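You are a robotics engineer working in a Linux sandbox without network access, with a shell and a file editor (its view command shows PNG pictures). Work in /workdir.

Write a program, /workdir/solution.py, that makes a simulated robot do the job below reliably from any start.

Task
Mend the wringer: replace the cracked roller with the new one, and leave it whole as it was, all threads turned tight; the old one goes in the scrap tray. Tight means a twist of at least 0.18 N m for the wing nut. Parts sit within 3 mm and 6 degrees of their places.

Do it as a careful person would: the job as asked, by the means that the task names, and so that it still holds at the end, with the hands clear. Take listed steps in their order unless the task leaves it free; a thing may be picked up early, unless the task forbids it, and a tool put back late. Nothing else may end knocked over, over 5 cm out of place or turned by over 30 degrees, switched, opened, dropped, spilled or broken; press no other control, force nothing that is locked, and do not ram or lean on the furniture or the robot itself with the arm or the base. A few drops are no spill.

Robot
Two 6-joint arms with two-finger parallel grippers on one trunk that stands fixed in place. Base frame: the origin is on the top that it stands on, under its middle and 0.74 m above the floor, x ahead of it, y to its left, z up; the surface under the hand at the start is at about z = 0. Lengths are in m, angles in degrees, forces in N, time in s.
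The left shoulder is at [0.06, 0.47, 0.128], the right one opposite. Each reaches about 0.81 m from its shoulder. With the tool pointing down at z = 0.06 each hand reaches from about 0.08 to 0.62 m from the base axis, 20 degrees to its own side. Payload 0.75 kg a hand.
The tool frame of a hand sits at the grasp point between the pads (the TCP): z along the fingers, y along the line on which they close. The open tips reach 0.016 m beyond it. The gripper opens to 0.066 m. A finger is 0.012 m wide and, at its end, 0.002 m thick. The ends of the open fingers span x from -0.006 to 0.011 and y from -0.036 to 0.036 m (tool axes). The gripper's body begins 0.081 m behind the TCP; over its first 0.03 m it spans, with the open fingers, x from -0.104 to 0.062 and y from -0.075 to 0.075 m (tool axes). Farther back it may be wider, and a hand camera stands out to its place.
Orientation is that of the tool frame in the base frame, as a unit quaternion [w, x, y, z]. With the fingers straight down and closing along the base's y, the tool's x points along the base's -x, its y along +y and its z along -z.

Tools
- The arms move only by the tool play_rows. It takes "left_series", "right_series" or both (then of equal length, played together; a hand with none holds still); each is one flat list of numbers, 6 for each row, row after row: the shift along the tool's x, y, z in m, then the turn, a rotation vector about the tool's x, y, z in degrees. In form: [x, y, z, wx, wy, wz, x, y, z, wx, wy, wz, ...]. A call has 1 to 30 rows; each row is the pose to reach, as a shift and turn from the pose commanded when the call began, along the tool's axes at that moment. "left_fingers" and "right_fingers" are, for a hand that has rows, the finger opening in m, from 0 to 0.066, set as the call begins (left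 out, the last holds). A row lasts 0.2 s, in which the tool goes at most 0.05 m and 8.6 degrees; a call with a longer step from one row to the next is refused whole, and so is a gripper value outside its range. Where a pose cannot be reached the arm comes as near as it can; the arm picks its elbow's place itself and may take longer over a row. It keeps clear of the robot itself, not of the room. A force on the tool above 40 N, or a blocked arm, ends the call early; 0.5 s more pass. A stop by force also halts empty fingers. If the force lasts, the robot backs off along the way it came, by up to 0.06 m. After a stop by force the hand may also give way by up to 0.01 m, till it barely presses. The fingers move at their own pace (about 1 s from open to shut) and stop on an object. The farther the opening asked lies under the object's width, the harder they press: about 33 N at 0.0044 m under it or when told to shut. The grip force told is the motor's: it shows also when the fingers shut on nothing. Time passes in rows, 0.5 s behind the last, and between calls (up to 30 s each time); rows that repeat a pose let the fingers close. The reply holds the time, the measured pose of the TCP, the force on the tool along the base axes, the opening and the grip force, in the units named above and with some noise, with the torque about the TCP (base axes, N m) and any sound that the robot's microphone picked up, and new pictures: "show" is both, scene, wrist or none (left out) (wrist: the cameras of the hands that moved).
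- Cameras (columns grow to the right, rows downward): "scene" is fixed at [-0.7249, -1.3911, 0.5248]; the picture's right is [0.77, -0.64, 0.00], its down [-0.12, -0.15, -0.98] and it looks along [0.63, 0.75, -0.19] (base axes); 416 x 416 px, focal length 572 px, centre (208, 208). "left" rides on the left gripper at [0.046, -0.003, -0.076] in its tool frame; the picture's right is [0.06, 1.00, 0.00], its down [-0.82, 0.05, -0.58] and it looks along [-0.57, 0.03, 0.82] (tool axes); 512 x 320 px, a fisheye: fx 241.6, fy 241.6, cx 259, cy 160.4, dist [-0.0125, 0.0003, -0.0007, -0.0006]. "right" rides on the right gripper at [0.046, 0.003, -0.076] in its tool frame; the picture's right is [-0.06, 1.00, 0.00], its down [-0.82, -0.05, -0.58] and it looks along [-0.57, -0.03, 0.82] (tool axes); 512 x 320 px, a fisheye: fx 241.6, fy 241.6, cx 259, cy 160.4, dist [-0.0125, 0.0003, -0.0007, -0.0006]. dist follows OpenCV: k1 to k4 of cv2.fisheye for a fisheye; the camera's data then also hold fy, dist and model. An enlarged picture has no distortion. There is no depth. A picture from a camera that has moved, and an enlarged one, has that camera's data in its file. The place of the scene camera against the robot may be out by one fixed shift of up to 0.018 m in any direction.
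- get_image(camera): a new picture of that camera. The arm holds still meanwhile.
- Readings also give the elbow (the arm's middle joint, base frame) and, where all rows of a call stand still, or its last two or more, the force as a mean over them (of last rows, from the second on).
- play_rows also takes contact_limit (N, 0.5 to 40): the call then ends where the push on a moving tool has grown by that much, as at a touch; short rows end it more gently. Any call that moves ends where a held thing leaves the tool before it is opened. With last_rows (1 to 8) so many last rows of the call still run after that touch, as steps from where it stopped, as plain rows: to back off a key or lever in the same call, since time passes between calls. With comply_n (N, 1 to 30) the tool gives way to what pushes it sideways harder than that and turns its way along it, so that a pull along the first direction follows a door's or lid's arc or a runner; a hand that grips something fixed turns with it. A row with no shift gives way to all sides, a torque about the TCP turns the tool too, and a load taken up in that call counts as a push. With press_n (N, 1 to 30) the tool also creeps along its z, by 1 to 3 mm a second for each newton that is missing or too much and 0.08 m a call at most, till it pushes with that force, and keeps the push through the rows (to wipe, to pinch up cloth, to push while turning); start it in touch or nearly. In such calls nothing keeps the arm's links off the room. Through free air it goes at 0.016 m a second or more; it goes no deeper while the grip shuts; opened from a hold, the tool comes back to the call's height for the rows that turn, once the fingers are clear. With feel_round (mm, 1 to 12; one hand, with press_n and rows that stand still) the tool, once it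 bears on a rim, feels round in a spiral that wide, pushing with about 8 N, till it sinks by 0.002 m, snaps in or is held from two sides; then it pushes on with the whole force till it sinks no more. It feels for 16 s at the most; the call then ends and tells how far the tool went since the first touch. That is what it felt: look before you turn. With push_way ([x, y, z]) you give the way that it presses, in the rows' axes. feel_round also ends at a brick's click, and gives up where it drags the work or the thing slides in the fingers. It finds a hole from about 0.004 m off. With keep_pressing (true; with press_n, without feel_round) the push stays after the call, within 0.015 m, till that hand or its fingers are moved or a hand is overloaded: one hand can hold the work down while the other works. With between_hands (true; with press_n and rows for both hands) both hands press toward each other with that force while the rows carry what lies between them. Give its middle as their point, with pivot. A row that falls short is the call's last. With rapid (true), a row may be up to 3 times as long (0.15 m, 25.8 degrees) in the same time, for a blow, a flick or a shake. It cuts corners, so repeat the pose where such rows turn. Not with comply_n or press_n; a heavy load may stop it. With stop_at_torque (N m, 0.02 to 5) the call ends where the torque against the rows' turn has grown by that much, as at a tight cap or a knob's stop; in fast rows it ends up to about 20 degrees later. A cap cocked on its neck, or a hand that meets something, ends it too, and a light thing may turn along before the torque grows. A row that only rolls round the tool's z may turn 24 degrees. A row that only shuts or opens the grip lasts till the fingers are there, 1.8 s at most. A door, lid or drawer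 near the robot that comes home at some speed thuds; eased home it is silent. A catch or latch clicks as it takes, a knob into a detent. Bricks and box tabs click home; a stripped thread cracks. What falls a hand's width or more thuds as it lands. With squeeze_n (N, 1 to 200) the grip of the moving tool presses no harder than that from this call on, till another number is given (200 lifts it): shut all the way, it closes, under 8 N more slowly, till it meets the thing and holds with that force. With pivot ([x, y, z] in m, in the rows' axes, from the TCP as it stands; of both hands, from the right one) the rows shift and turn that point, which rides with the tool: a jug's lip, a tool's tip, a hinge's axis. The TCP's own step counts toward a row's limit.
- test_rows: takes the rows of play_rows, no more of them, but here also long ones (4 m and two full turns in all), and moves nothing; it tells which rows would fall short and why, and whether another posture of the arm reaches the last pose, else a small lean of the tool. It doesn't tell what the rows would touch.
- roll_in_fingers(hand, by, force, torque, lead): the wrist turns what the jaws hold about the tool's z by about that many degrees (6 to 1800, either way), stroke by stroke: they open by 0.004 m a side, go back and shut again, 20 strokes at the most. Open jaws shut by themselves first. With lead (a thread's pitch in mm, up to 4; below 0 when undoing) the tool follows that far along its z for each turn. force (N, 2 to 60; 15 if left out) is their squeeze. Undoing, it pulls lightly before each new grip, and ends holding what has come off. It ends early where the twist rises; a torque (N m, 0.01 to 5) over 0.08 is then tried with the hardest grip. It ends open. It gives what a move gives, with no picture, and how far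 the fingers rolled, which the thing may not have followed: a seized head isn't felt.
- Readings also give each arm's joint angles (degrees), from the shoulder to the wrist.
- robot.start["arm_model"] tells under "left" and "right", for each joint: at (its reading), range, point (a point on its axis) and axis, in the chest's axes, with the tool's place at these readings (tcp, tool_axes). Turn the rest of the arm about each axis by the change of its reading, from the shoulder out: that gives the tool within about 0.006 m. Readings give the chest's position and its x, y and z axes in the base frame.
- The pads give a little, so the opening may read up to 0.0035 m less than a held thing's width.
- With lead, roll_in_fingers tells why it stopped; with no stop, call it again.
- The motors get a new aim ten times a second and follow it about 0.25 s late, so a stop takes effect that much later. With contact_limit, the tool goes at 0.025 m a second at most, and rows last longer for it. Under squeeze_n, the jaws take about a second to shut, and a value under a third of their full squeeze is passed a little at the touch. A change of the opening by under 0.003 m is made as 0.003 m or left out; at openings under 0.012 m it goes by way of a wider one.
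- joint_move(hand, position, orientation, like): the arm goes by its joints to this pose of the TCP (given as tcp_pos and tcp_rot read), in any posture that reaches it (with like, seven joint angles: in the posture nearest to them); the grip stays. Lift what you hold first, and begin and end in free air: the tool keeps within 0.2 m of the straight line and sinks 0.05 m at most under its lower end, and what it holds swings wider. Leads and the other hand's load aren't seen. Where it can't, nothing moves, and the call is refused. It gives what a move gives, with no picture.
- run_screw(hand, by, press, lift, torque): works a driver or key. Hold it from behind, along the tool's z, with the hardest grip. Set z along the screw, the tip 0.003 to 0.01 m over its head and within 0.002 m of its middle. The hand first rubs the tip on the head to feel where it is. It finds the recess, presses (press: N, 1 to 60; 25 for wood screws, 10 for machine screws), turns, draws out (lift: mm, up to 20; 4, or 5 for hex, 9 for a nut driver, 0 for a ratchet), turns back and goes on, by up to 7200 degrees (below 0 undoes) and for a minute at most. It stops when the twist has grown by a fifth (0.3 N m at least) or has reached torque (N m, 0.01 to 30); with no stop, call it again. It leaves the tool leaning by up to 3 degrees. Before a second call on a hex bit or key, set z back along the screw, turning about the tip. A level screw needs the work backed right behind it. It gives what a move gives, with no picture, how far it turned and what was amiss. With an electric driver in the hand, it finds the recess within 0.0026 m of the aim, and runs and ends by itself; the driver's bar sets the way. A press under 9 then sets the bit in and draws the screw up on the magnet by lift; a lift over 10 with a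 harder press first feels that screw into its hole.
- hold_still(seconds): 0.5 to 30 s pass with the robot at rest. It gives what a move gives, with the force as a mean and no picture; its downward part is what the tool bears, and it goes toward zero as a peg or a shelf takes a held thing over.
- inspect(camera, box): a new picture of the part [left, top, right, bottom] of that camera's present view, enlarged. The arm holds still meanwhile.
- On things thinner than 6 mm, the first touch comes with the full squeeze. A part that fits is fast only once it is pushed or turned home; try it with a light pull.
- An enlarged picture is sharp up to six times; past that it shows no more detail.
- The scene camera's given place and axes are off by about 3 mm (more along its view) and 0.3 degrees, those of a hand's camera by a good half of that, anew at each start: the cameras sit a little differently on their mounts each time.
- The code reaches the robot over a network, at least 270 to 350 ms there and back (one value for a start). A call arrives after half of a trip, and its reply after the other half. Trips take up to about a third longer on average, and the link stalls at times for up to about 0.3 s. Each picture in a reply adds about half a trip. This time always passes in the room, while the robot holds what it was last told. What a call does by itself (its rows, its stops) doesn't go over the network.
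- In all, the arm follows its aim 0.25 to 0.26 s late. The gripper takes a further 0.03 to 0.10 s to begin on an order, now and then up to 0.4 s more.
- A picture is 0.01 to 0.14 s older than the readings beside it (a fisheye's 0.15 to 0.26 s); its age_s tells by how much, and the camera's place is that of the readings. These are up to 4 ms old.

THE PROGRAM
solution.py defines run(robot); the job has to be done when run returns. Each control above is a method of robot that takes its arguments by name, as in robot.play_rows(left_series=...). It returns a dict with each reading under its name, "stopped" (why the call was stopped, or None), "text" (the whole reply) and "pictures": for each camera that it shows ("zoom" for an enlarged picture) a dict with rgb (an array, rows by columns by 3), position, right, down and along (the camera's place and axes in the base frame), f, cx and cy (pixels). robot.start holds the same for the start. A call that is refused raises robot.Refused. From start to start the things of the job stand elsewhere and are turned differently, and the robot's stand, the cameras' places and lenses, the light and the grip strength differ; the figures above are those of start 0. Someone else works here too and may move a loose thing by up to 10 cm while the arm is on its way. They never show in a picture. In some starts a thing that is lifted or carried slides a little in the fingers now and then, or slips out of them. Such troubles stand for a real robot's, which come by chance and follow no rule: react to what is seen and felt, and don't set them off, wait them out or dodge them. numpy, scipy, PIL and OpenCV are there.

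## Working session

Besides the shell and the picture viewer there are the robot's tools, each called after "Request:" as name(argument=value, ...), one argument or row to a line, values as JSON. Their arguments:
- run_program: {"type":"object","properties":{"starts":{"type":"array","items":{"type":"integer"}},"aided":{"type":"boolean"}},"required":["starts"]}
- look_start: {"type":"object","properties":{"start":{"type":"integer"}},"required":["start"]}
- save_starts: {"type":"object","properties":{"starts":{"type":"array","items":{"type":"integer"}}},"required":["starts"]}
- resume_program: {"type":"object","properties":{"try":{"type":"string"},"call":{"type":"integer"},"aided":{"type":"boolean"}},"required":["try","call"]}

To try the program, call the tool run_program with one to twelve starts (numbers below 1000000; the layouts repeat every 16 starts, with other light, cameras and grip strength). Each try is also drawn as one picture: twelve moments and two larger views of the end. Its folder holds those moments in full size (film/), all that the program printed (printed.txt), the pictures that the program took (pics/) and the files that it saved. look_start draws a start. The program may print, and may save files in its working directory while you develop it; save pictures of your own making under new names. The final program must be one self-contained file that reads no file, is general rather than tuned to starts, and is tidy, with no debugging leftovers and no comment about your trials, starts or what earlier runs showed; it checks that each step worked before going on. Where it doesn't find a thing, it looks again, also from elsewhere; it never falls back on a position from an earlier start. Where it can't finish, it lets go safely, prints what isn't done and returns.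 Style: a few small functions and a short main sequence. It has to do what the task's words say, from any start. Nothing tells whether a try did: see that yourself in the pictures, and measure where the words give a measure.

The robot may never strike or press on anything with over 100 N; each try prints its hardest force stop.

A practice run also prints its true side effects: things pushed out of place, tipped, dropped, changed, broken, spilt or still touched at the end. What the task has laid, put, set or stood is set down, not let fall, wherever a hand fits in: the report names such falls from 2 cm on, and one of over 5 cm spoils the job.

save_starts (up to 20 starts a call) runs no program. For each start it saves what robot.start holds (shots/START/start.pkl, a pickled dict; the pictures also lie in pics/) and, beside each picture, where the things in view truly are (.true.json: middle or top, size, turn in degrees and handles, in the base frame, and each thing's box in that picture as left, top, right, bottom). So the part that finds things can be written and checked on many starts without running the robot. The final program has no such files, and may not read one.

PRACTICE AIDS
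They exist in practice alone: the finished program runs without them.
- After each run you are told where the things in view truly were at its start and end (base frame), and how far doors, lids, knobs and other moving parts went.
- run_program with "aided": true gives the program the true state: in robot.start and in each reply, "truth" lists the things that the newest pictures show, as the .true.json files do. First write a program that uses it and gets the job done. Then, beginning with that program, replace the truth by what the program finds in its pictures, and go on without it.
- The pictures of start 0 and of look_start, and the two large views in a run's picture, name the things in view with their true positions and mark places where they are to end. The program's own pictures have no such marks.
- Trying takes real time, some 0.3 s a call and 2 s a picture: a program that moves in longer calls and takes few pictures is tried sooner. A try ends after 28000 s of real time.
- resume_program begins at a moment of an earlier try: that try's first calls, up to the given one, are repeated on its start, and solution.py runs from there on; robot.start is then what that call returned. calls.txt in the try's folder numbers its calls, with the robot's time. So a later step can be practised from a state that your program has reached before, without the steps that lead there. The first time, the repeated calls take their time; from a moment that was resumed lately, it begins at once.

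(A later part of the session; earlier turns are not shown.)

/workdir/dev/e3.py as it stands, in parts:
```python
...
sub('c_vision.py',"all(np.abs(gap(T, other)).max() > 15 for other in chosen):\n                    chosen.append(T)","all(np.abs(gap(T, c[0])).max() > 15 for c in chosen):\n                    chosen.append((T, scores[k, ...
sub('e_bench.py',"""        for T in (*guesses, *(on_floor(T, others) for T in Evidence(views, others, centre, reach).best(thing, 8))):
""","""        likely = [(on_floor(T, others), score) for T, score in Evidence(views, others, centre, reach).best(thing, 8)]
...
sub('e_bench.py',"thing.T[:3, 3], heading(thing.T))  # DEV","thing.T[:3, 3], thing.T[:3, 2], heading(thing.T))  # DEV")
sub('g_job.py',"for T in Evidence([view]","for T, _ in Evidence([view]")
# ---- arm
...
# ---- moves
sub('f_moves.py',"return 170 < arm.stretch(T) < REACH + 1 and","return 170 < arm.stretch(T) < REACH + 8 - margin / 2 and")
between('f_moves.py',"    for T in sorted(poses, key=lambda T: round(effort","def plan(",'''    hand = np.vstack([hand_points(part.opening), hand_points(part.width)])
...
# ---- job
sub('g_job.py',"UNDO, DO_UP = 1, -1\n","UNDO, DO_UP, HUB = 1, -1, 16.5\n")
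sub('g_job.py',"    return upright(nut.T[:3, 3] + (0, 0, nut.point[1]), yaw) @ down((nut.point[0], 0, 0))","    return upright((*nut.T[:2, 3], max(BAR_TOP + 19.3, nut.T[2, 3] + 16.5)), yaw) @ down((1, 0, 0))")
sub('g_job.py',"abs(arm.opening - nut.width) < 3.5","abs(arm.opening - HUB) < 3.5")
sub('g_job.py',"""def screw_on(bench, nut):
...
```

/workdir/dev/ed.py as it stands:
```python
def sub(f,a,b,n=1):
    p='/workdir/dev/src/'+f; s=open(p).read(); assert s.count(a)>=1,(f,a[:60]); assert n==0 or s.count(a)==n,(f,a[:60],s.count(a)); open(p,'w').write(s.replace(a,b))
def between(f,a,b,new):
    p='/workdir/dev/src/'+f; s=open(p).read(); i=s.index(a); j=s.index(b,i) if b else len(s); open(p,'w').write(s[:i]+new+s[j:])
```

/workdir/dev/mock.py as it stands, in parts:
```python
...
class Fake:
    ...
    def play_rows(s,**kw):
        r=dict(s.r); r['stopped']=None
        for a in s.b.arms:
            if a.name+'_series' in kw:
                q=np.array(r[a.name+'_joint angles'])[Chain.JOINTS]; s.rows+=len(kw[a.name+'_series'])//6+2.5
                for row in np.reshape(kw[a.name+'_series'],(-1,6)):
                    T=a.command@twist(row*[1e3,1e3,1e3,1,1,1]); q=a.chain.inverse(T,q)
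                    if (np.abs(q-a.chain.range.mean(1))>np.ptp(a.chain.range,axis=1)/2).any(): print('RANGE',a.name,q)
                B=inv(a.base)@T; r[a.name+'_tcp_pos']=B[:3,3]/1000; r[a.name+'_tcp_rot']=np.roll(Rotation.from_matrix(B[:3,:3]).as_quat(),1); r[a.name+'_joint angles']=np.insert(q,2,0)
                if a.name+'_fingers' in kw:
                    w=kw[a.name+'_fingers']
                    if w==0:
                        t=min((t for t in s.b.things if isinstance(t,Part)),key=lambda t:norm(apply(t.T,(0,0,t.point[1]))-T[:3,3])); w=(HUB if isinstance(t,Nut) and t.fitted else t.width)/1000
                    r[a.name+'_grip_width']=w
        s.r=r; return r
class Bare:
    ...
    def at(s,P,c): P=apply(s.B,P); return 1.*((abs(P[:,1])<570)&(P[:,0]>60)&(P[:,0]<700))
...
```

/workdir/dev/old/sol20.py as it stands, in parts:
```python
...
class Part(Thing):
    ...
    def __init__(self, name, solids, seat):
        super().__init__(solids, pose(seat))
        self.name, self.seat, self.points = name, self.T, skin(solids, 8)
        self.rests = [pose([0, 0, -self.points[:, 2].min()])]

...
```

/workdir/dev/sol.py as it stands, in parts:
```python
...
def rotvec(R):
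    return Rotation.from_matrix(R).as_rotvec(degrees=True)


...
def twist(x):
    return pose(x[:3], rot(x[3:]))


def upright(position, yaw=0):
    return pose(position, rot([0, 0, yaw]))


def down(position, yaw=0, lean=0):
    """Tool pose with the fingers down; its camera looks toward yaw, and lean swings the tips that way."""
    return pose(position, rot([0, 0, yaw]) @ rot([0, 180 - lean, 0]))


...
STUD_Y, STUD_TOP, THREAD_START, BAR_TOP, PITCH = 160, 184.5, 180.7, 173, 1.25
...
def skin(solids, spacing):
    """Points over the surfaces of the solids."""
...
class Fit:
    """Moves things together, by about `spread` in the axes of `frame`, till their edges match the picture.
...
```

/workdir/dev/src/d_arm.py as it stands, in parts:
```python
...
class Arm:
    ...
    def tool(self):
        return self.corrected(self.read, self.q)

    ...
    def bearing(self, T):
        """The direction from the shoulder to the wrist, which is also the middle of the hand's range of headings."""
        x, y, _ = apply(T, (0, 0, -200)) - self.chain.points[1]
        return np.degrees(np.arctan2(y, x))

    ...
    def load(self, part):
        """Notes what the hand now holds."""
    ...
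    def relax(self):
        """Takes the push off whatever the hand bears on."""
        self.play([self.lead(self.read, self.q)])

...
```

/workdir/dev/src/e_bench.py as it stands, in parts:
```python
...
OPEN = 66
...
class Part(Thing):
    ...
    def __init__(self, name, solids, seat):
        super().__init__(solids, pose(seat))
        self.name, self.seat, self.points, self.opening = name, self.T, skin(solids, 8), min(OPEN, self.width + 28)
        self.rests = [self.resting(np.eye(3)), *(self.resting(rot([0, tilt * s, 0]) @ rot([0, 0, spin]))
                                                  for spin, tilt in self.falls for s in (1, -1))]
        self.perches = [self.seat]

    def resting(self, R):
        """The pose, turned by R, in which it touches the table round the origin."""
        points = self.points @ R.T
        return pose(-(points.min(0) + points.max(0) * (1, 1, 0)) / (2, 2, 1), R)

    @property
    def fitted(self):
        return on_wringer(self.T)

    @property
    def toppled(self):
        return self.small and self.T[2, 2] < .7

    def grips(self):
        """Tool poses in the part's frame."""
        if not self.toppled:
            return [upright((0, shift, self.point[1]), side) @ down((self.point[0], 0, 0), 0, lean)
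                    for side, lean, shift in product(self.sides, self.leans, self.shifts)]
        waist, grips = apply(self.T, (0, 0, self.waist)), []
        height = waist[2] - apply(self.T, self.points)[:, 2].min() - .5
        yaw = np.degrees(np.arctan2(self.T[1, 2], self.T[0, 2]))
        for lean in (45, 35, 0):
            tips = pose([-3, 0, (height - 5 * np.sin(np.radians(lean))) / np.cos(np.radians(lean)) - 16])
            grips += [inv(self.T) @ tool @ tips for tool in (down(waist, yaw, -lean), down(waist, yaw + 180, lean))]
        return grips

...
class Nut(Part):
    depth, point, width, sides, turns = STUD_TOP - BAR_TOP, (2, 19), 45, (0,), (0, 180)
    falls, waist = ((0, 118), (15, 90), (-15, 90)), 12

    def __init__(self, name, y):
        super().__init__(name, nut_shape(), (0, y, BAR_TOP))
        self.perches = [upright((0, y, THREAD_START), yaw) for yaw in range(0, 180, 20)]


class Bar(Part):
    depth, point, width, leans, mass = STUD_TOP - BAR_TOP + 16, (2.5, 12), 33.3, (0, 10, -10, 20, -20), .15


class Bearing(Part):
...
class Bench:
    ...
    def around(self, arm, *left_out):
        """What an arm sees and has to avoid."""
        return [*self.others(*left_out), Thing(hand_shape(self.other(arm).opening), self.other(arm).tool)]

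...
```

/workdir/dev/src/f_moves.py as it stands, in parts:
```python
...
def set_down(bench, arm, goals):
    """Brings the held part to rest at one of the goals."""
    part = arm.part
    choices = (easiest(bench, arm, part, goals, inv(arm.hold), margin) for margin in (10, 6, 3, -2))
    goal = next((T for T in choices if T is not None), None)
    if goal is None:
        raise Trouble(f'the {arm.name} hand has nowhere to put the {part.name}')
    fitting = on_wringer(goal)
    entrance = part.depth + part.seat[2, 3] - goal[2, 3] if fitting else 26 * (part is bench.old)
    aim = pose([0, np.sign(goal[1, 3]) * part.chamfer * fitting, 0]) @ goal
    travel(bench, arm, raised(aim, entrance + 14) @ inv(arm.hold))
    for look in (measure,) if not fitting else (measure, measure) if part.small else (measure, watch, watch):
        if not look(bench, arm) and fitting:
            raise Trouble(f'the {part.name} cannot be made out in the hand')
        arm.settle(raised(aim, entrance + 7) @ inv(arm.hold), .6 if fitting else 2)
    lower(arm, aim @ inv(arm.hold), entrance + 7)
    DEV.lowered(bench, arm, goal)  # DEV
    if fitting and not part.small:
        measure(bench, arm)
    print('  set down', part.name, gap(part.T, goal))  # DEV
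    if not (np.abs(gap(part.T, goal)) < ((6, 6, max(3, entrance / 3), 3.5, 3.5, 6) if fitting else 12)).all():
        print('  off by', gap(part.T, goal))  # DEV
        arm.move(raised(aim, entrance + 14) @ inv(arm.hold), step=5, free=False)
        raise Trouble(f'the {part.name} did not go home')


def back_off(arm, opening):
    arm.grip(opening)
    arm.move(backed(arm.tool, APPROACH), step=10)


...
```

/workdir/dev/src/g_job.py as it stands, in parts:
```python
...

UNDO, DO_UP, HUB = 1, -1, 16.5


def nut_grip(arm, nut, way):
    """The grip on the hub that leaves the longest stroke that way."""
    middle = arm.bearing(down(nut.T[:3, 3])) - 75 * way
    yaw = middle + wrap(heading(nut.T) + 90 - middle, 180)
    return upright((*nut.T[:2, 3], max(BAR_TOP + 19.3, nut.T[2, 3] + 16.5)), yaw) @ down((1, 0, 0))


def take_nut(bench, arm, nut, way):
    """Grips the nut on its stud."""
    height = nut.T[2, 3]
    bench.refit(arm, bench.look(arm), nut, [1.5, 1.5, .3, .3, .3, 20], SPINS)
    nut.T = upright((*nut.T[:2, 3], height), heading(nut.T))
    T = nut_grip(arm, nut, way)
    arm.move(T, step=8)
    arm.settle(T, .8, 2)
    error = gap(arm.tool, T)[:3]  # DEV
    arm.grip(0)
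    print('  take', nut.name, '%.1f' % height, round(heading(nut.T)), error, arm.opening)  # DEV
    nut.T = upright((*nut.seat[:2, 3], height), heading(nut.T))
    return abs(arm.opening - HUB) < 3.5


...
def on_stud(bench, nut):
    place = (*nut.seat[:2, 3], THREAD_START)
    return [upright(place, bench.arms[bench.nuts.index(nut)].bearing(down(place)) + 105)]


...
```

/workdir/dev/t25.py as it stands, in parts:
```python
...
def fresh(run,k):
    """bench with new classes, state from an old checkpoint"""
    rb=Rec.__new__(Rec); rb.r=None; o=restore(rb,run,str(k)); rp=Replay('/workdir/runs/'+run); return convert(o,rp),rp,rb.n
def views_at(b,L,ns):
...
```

```bash
cd /workdir/dev; cat > e4.py <<'E'
from ed import *
sub('e_bench.py',"""    depth, point, width, sides, turns = STUD_TOP - BAR_TOP, (2, 19), 45, (0,), (0, 180)
    falls, waist = ((0, 118), (15, 90), (-15, 90)), 12
""","""    depth, point, sides, turns = STUD_TOP - BAR_TOP, (1, 17), (90,), (0, 180)
    falls, waist = ((0, 118), (15, 90), (-15, 90)), 12
""")
sub('e_bench.py',"""for yaw in range(0, 180, 20)]
""","""for yaw in range(0, 180, 20)]

    @property
    def width(self):
        \"\"\"It is taken by the hub, but by the wing tips when it lies on its side.\"\"\"
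        return 43 if self.toppled else 16.5
""")
sub('e_bench.py',"self.name, self.seat, self.points, self.opening = name, self.T, skin(solids, 8), min(OPEN, self.width + 28)","self.name, self.seat, self.points = name, self.T, skin(solids, 8)")
sub('e_bench.py',"""    def grips(self):""","""    @property
    def opening(self):
        return min(OPEN, self.width + 28)

    def grips(self):""")
sub('g_job.py',"UNDO, DO_UP, HUB = 1, -1, 16.5\n","UNDO, DO_UP = 1, -1\n")
sub('g_job.py',"abs(arm.opening - HUB) < 3.5","abs(arm.opening - nut.width) < 3.5")
sub('g_job.py',"max(BAR_TOP + 19.3, nut.T[2, 3] + 16.5)), yaw) @ down((1, 0, 0))","max(BAR_TOP + 2.3, nut.T[2, 3]) + nut.point[1]), yaw) @ down((nut.point[0], 0, 0))")
sub('g_job.py',"bearing(down(place)) + 105)]","bearing(down(place)) + 15)]")
sub('f_moves.py',"""    part = arm.part
    arm.load(None)
    arm.relax()
    back_off(arm, part.opening)
""","""    part, opening = arm.part, min(OPEN, arm.opening + 28)
    arm.load(None)
    arm.relax()
    back_off(arm, opening)
""")
E
python3 e4.py; python3 build.py; sed -i 's/(HUB if isinstance(t,Nut) and t.fitted else t.width)/t.width/' mock.py
grep -h -B1 '^   stroke' ../runs/021_start*/detail.txt ../runs/019_start*/detail.txt | grep 'set down' | cut -c1-80
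cat > t26.py <<'E'
"""offline: in-hand nut fits from the right hold and from tilted ones"""
from t25 import *
import io,contextlib
for run in ('021_start20','021_start22','021_start26','021_start27','021_start28'):
    b,rp,n0=fresh(run,11); st=None; ns=[]; hold={}
    for e,f in zip(rp.L,rp.L[1:]):
        if 'left_tcp_pos' in e['r']: st=e['r']
        if e['n']>n0 and f['name']=='inspect' and e['name']=='get_image': ns.append((e['n'],e['kw']['camera'],st[e['kw']['camera']+'_tcp_pos'][2]))
    seen={}
    for n,cam,z in ns:
        seen[cam]=seen.get(cam,0)+1
        if seen[cam]>3: continue
        i=cam=='right'; arm=b.arms[i]; nut=b.nuts[i]
        with contextlib.redirect_stdout(io.StringIO()): v,zv=views_at(b,rp.L,[n,n+1])
        H=hold.get(cam,inv(upright((0,0,19.3),90)@down((1,0,0)))); around=b.around(arm,nut)
        def fit(g,H=H):
            f=Fit(v,[nut.at(v.tool@twist(g)@H)],around,v.tool,[3,.7,2,.7,4,6],12); z=Fit(zv,[nut.at(f.T)],around,v.tool,[1.5,.5,1,.5,2,8],12)
            return f,z
        R=[fit((0,0,0,0,t,0)) for t in (0,8,-8,16,-16)]
        if cam not in hold: hold[cam]=inv(v.tool)@R[0][1].T
        print(run[-2:],n,cam[0],' | '.join('%3.0f %.2f %.2f'%(rotvec((inv(v.tool)@z.T@inv(hold[cam]))[:3,:3])[1],f.share,z.share) for f,z in R))
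E
python3 t26.py
```

```text
  set down left wing nut [-0.09 -0.05  0.75 -0.48 -0.23 -0.05]
  set down right wing nut [ 0.33 -0.28  0.8   0.52 -0.21 -0.24]
  set down left wing nut [-0.62  1.17  0.48 -0.26 -0.3   0.15]
  set down right wing nut [ 0.64 -0.21  1.67  0.45 -0.56 -0.02]
  set down left wing nut [ 0.65  1.2  -1.64 -0.1  -0.45  0.04]
  set down right wing nut [ 0.79 -0.79  1.18  0.49 -0.66 -0.29]
  set down left wing nut [-0.37  0.14 -0.65 -0.33 -0.19  0.05]
  set down right wing nut [ 0.06 -0.52  0.56  0.35 -0.52  0.02]
  set down left wing nut [-0.45  0.   -0.41 -0.27 -0.13 -0.07]
  set down right wing nut [ 0.4  -0.02  1.61  0.32 -0.36 -0.28]
  set down left wing nut -0.4525584270518266 [ 0.07  0.43 -0.47 -0.15 -0.27 -0. 
  set down right wing nut 1.8289054188790033 [ 0.68  0.02  1.84  0.06 -0.16 -0.1
  set down left wing nut 0.14675410847982562 [ 0.19  0.37  0.13 -0.38 -0.38  0.1
  set down right wing nut 1.0940402285016546 [-0.25 -0.22  1.09  0.02 -0.02  0.0
20 504 l  -0 0.83 0.54 |   4 0.78 0.59 |  -7 0.65 0.44 |  14 0.81 0.58 | -16 0.61 0.41
20 508 l   0 0.79 0.53 |   5 0.79 0.58 |  -7 0.67 0.52 |  14 0.79 0.60 | -17 0.57 0.46
20 513 l   0 0.74 0.56 |   5 0.79 0.51 |  -6 0.64 0.53 |  14 0.79 0.58 | -15 0.57 0.48
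20 640 r   0 0.84 0.60 |   3 0.91 0.51 |  -7 0.74 0.46 |  12 0.89 0.61 | -18 0.71 0.43
20 643 r  -0 0.79 0.54 |   3 0.86 0.53 |  -4 0.69 0.53 |  12 0.76 0.61 | -17 0.63 0.41
20 648 r  -2 0.70 0.53 |   3 0.68 0.51 |  -5 0.73 0.51 |  12 0.74 0.50 | -17 0.74 0.37
22 528 l  -0 0.82 0.64 |   3 0.88 0.57 |  -3 0.69 0.42 |  13 0.84 0.53 | -16 0.63 0.44
22 532 l  -0 0.74 0.64 |   4 0.72 0.51 |  -7 0.64 0.50 |  13 0.73 0.58 | -16 0.59 0.42
22 537 l  -0 0.74 0.61 |   4 0.77 0.57 |  -2 0.67 0.61 |  13 0.71 0.55 | -17 0.57 0.45
22 677 r   0 0.85 0.62 |   3 0.90 0.59 |  -6 0.73 0.44 |  12 0.86 0.64 | -16 0.58 0.40
22 680 r  -0 0.70 0.51 |   6 0.74 0.63 |  -2 0.69 0.46 |  15 0.73 0.60 | -15 0.58 0.42
22 685 r  -0 0.68 0.42 |   6 0.65 0.46 |  -8 0.54 0.31 |  13 0.74 0.51 | -16 0.56 0.35
26 545 l  -0 0.65 0.73 |   3 0.68 0.67 |  -7 0.52 0.53 |  14 0.76 0.55 | -18 0.56 0.45
26 549 l  -0 0.72 0.63 |   6 0.67 0.51 |  -6 0.68 0.55 |  13 0.66 0.47 | -16 0.52 0.42
26 554 l  -0 0.82 0.67 |   5 0.76 0.62 |  -5 0.73 0.60 |  13 0.71 0.47 | -14 0.55 0.52
26 677 r  -0 0.74 0.53 |   6 0.75 0.52 |  -8 0.68 0.47 |  13 0.76 0.40 | -16 0.65 0.49
26 680 r   1 0.71 0.52 |   2 0.71 0.50 |  -4 0.62 0.36 |  13 0.69 0.40 | -17 0.54 0.35
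26 683 r  -0 0.70 0.45 |   2 0.71 0.44 |  -4 0.64 0.43 |  12 0.79 0.46 | -18 0.64 0.27
27 547 l  -0 0.81 0.70 |   4 0.84 0.58 |  -7 0.73 0.51 |  13 0.86 0.50 | -16 0.64 0.40
27 551 l   0 0.74 0.65 |   4 0.78 0.55 |  -7 0.64 0.51 |  13 0.85 0.52 | -14 0.65 0.53
27 556 l   0 0.78 0.68 |   4 0.80 0.61 |  -5 0.72 0.57 |  12 0.79 0.53 | -14 0.61 0.48
27 677 r   0 0.82 0.56 |   5 0.82 0.52 |  -7 0.75 0.45 |  12 0.80 0.49 | -17 0.63 0.44
27 680 r  -0 0.66 0.53 |   3 0.70 0.53 |  -4 0.70 0.57 |  12 0.72 0.58 | -16 0.57 0.36
27 685 r  -0 0.64 0.58 |   3 0.70 0.57 |  -4 0.65 0.59 |  13 0.74 0.58 | -17 0.53 0.40
28 531 l   0 0.68 0.50 |   8 0.74 0.53 |  -7 0.69 0.46 |  13 0.77 0.48 | -14 0.66 0.43
28 534 l  -0 0.79 0.57 |   5 0.80 0.48 |  -7 0.68 0.48 |  13 0.80 0.46 | -16 0.59 0.41
28 539 l   0 0.82 0.53 |   5 0.82 0.48 |  -8 0.67 0.47 |  13 0.85 0.47 | -15 0.61 0.42
28 658 r  -0 0.76 0.45 |   8 0.70 0.56 |  -7 0.66 0.47 |  14 0.69 0.53 | -17 0.66 0.49
28 661 r  -2 0.66 0.42 |   3 0.69 0.48 |  -8 0.75 0.41 |  13 0.74 0.53 | -18 0.63 0.50
28 666 r  -2 0.67 0.44 |   8 0.79 0.57 |  -6 0.72 0.42 |  13 0.82 0.47 | -16 0.61 0.47
```

```bash
cd /workdir && wc -l dev/src/*.py && cat dev/src/a_geometry.py dev/src/b_shapes.py
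```

```text
   96 dev/src/a_geometry.py
  180 dev/src/b_shapes.py
  246 dev/src/c_vision.py
  269 dev/src/d_arm.py
  165 dev/src/e_bench.py
  302 dev/src/f_moves.py
  231 dev/src/g_job.py
 1489 total
"""Mend the wringer: take it apart, scrap the cracked roller, fit the new one, build it up again.

Lengths are in mm and angles in degrees. The world frame is the wringer's: its origin lies on the
table under the wringer's middle, y runs along the rollers away from the handwheel, and z is up.
Things are found by fitting the outlines of their known shapes to the hand cameras' pictures; the
same fits on the wringer's frame calibrate the arms.
"""
from contextlib import suppress
from functools import lru_cache
from itertools import islice, product

import cv2
import numpy as np
from numpy.linalg import inv, norm
from scipy import ndimage
from scipy.linalg import block_diag
from scipy.spatial import ConvexHull
from scipy.spatial.transform import Rotation


class Trouble(Exception):
    """A step did not work."""


class Lost(Trouble):
    """A part is not where it was."""


# ---------------------------------------------------------------- poses

def rot(vector):
    return Rotation.from_rotvec(np.array(vector, float), degrees=True).as_matrix()


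def rotvec(R):
    return Rotation.from_matrix(R).as_rotvec(degrees=True)


def pose(position=(0, 0, 0), R=np.eye(3)):
    T = np.eye(4)
    T[:3, :3], T[:3, 3] = R, position
    return T


def from_axes(position, axes):
    """Pose from a position in metres and three rounded axes."""
    U, _, V = np.linalg.svd(np.transpose(axes))
    return pose(np.multiply(position, 1000), U @ V)


def twist(x):
    return pose(x[:3], rot(x[3:]))


def upright(position, yaw=0):
    return pose(position, rot([0, 0, yaw]))


def down(position, yaw=0, lean=0):
    """Tool pose with the fingers down; its camera looks toward yaw, and lean swings the tips that way."""
    return pose(position, rot([0, 0, yaw]) @ rot([0, 180 - lean, 0]))


def apply(T, points):
    return np.asarray(points) @ T[:3, :3].T + T[:3, 3]


def gap(A, B):
    """Shift and turn from B to A, in world axes."""
    return np.r_[A[:3, 3] - B[:3, 3], rotvec(A[:3, :3] @ B[:3, :3].T)]


def nudge(T, step):
    return pose(T[:3, 3] + step[:3], rot(step[3:]) @ T[:3, :3])


def raised(T, height):
    return pose([0, 0, height]) @ T


def backed(T, distance):
    return T @ pose([0, 0, -distance])


def heading(T):
    return np.degrees(np.arctan2(-T[0, 1], T[1, 1]))


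def wrap(angle, period=360):
    return (angle + period / 2) % period - period / 2


def unit(v):
    return v / np.maximum(norm(v, axis=-1, keepdims=True), 1e-9)


# ---------------------------------------------------------------- shapes

# Logarithms of red/green, blue/green and green.
COLOURS = dict(table=(-.13, .07, 5.1), wood=(.26, -.38, 5.0), brass=(.27, -.62, 4.7), red=(.81, -.11, 4.3),
               cream=(.04, -.13, 5.3), cracked=(.28, -.35, 4.6), finger=(.04, -.05, 3.8), label=(.15, -.5, 4.95),
               green=(-.27, -.19, 4.3), steel=(0, -.02, 4.9), brown=(.25, -.1, 3.9), paper=(.04, -.06, 5.3),
               any=(.04, -.05, 5.0))


class Solid:
    """A convex body of one colour; a floor is one that small things may fall onto."""

    def __init__(self, colour, points):
        self.colour, self.points = colour, np.array(points, float)
        hull = ConvexHull(self.points)
        self.faces, normals = hull.simplices, hull.equations[:, :3]
        self.planes = np.unique(hull.equations.round(6) + 0.0, axis=0)
        self.middle = self.points.mean(0)
        self.extent = np.abs(self.points - self.middle).max(0)
        self.floor = colour != 'paper' and self.points[:, 2].min() == 0 and self.points[:, 2].max() < 9
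        self.edges = np.array([[*self.points[np.delete(face, k)], normals[i], normals[j]]
                               for i, face in enumerate(self.faces) for k, j in enumerate(hull.neighbors[i])
                               if j > i and normals[i] @ normals[j] < .99999])

    def hit(self, origin, rays):
        """Distance along each ray to the body."""
        distance, m = np.full(len(rays), np.inf), self.middle - origin
        near = np.flatnonzero(m @ m - (rays @ m) ** 2 < self.extent @ self.extent)
        slope = rays[near] @ self.planes[:, :3].T + 1e-12
        t = -(self.planes[:, :3] @ origin + self.planes[:, 3]) / slope
        enter, leave = np.where(slope < 0, t, 0).max(1), np.where(slope > 0, t, np.inf).min(1)
        distance[near] = np.where((0 < enter) & (enter < leave), enter, np.inf)
        return distance


def box(colour, xs, ys, zs):
    return Solid(colour, [(x, y, z) for x in xs for y in ys for z in zs])


def prism(colour, axis, span, corners):
    return Solid(colour, [np.insert(np.array(c, float), axis, h) for h in span for c in corners])


def lathe(colour, axis, centre, profile):
    angle = np.radians(np.arange(0, 360, 12))
    ring = np.c_[np.cos(angle), np.sin(angle)]
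    return Solid(colour, np.vstack([np.insert(centre + r * ring, axis, h, axis=1) for h, r in profile]))


STUD_Y, STUD_TOP, THREAD_START, BAR_TOP, PITCH = 160, 184.5, 180.7, 173, 1.25


def frame_shape():
    solids = [Solid('green', [(a * (55 - c), b * (175.3 - c), z) for a in (1, -1) for b in (1, -1)
                              for c, z in ((0, 0), (0, 5.1), (1.5, 6.6))]),
              box('label', (-49.2, -32.7), (-45, 45), (6.6, 6.9)),
              lathe('cream', 1, (0, 55.3), [(-115, 21), (-113, 23.2), (113, 23.2), (115, 21)]),
              lathe('green', 1, (0, 55.3), [(-179, 43), (-181, 45), (-187.5, 45), (-189.5, 43)])]
    for s in (1, -1):
        cheek = (118 * s, 142 * s)
        for f in (1, -1):
            solids += [prism('green', 1, cheek, np.multiply([(12.5, 6.6), (46, 6.6), (26, 96.5), (12.5, 96.5)], (f, 1))),
                       prism('green', 1, cheek, np.multiply([(12.5, 96.5), (26, 96.5), (22, 127.5), (16.5, 127.5),
                                                             (12.5, 121.5)], (f, 1))),
                       prism('green', 1, (118 * s, 121 * s), np.multiply([(8.5, 96.5), (16.5, 96.5), (16.5, 127.5),
                                                                            (8.5, 119)], (f, 1))),
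                       lathe('steel', 2, (40 * f, 95 * s), [(6.6, 7.5), (7.6, 7.5)])]
        solids += [prism('green', 0, (-20, 20), np.multiply([(142, 6.6), (156.6, 6.6), (156.6, 127.5), (144.5, 127.5),
                                                             (142, 123.5)], (s, 1))),
                   box('green', (-12.5, 12.5), cheek, (6.6, 96.5)),
                   lathe('green', 2, (0, STUD_Y * s), [(6.6, 11.3), (127, 11.3), (157, 7.6)]),
                   lathe('steel', 2, (0, STUD_Y * s), [(157, 4), (STUD_TOP - 1.5, 4), (STUD_TOP, 2.7)])]
    return solids


def nut_shape():
    wing = [(7, 1.5), (16, 3), (23, 12), (21.5, 22), (15, 22), (7, 10)]
    return [lathe('brass', 2, (0, 0), [(0, 9), (10, 9)]), lathe('brass', 2, (0, 0), [(10, 4.3), (10.05, 4.3)]),
            *(prism('brass', 0, (-2.2, 2.2), np.multiply(wing, (s, 1))) for s in (1, -1))]


def bar_shape():
    return [box('wood', (-17, 17), (-180, 180), (-8, 8))]


def bearing_shape():
    return [box('brown', (-12, 12), (-10, 10), (0, 26)), lathe('steel', 2, (0, 0), [(26, 8.3), (50.5, 8.3)]),
            lathe('steel', 2, (0, 0), [(50.5, 9), (52, 9)])]


def roller_shape(colour):
    return [lathe(colour, 1, (0, 0), [(-115, 21), (-113, 23), (113, 23), (115, 21)]),
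            lathe('steel', 1, (0, 0), [(-139.5, 5), (139.5, 5)])]


def tray_shape():
    return [box('red', (-55, 55), (-165, 165), (0, 4)),
            *(box('red', (52 * s, 55 * s), (-165, 165), (4, 30)) for s in (1, -1)),
            *(box('red', (-55, 55), (162 * s, 165 * s), (4, 30)) for s in (1, -1))]


def cradle_shape():
    return [box('wood', (-30, 30), (-145, 145), (0, 8)),
            *(box('wood', (-20, 20), (122 * s, 134 * s), (8, 42)) for s in (1, -1))]


def leaflet_shape():
    return [prism('paper', 1, (-210, 210), [(-96.5, 0), (-95.5, 0), (56, 265)]), box('paper', (-95, 96.5), (-210, 210), (0, 1))]


def robot_shape():
    """The mast and the arms' feet, in the robot's base frame."""
    return [lathe('finger', 2, (0, 0), [(0, 50), (130, 48), (600, 20)]),
            *(lathe('finger', 2, (60, 470 * s), [(0, 105), (20, 105), (170, 60)]) for s in (1, -1))]


def finger_shape(opening):
    corners = np.array([(-1.9, 0, 16), (7.8, 0, 16), (-1.9, 2.9, 16), (7.8, 2.9, 16),
                        (-27.5, 7, -55), (22, 7, -55), (-27.5, 34, -55), (22, 34, -55)]) + (0, opening / 2, 0)
    return [Solid('finger', corners * (1, s, 1)) for s in (1, -1)]


def hand_shape(opening):
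    return [*finger_shape(opening),
            *(box('finger', (-28, 22), (s * opening / 2, s * (opening / 2 + 36)), (-81, -55)) for s in (1, -1)),
            box('finger', (-32, 32), (-75, 75), (-108, -81)), box('finger', (30, 62), (-18, 18), (-105, -64)),
            box('finger', (-104, -32), (-34, 34), (-160, -100)), box('finger', (-36, 36), (-36, 36), (-230, -108))]


def skin(solids, spacing):
    """Points over the surfaces of the solids."""
    points = []
    for solid in solids:
        for corners in solid.points[solid.faces]:
            n = int(norm(corners - np.roll(corners, 1, 0), axis=1).max() / spacing) + 1
            i, j = np.tril_indices(n + 1)
            points.append(np.c_[n - i, i - j, j] / n @ corners)
    points = np.vstack(points)
    return points[np.unique((points / spacing * 1.5).round(), axis=0, return_index=True)[1]]


@lru_cache
def hand_points(opening):
    return np.vstack([skin(finger_shape(opening), 7), skin(hand_shape(opening)[2:], 14)])


class Thing:
    """Solids at a pose T. Left alone, it lies on the table in one of its rests, turned by about one of its yaws,
    or on the wringer at one of its perches."""
    name, rests, perches = 'thing', [np.eye(4)], []

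    def __init__(self, solids, T=np.eye(4), yaws=range(-90, 90, 5)):
        self.solids, self.T, self.yaws = solids, T, yaws
        self.small = max(solid.extent.max() for solid in solids) < 30

    def at(self, T):
        return Thing(self.solids, T)


def clear_of(points, things, margin):
    """Whether all the points keep the margin from the things."""
    for thing in things:
        local = apply(inv(thing.T), points)
        low, high = local.min(0) - margin, local.max(0) + margin
        for solid in thing.solids:
            if ((low < solid.middle + solid.extent) & (solid.middle - solid.extent < high)).all():
                near = local[(np.abs(local - solid.middle) < solid.extent + margin).all(1)]
                if (near @ solid.planes[:, :3].T + solid.planes[:, 3] < margin).all(1).any():
                    return False
    return True


def cast(things, origin, rays):
    """Distance to the first solid on each ray, and its number (-1 for none)."""
    distances = np.array([solid.hit(apply(inv(thing.T), origin), rays @ thing.T[:3, :3])
                          for thing in things for solid in thing.solids])
    nearest = distances.min(0)
    return nearest, np.where(np.isfinite(nearest), distances.argmin(0), -1)
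```

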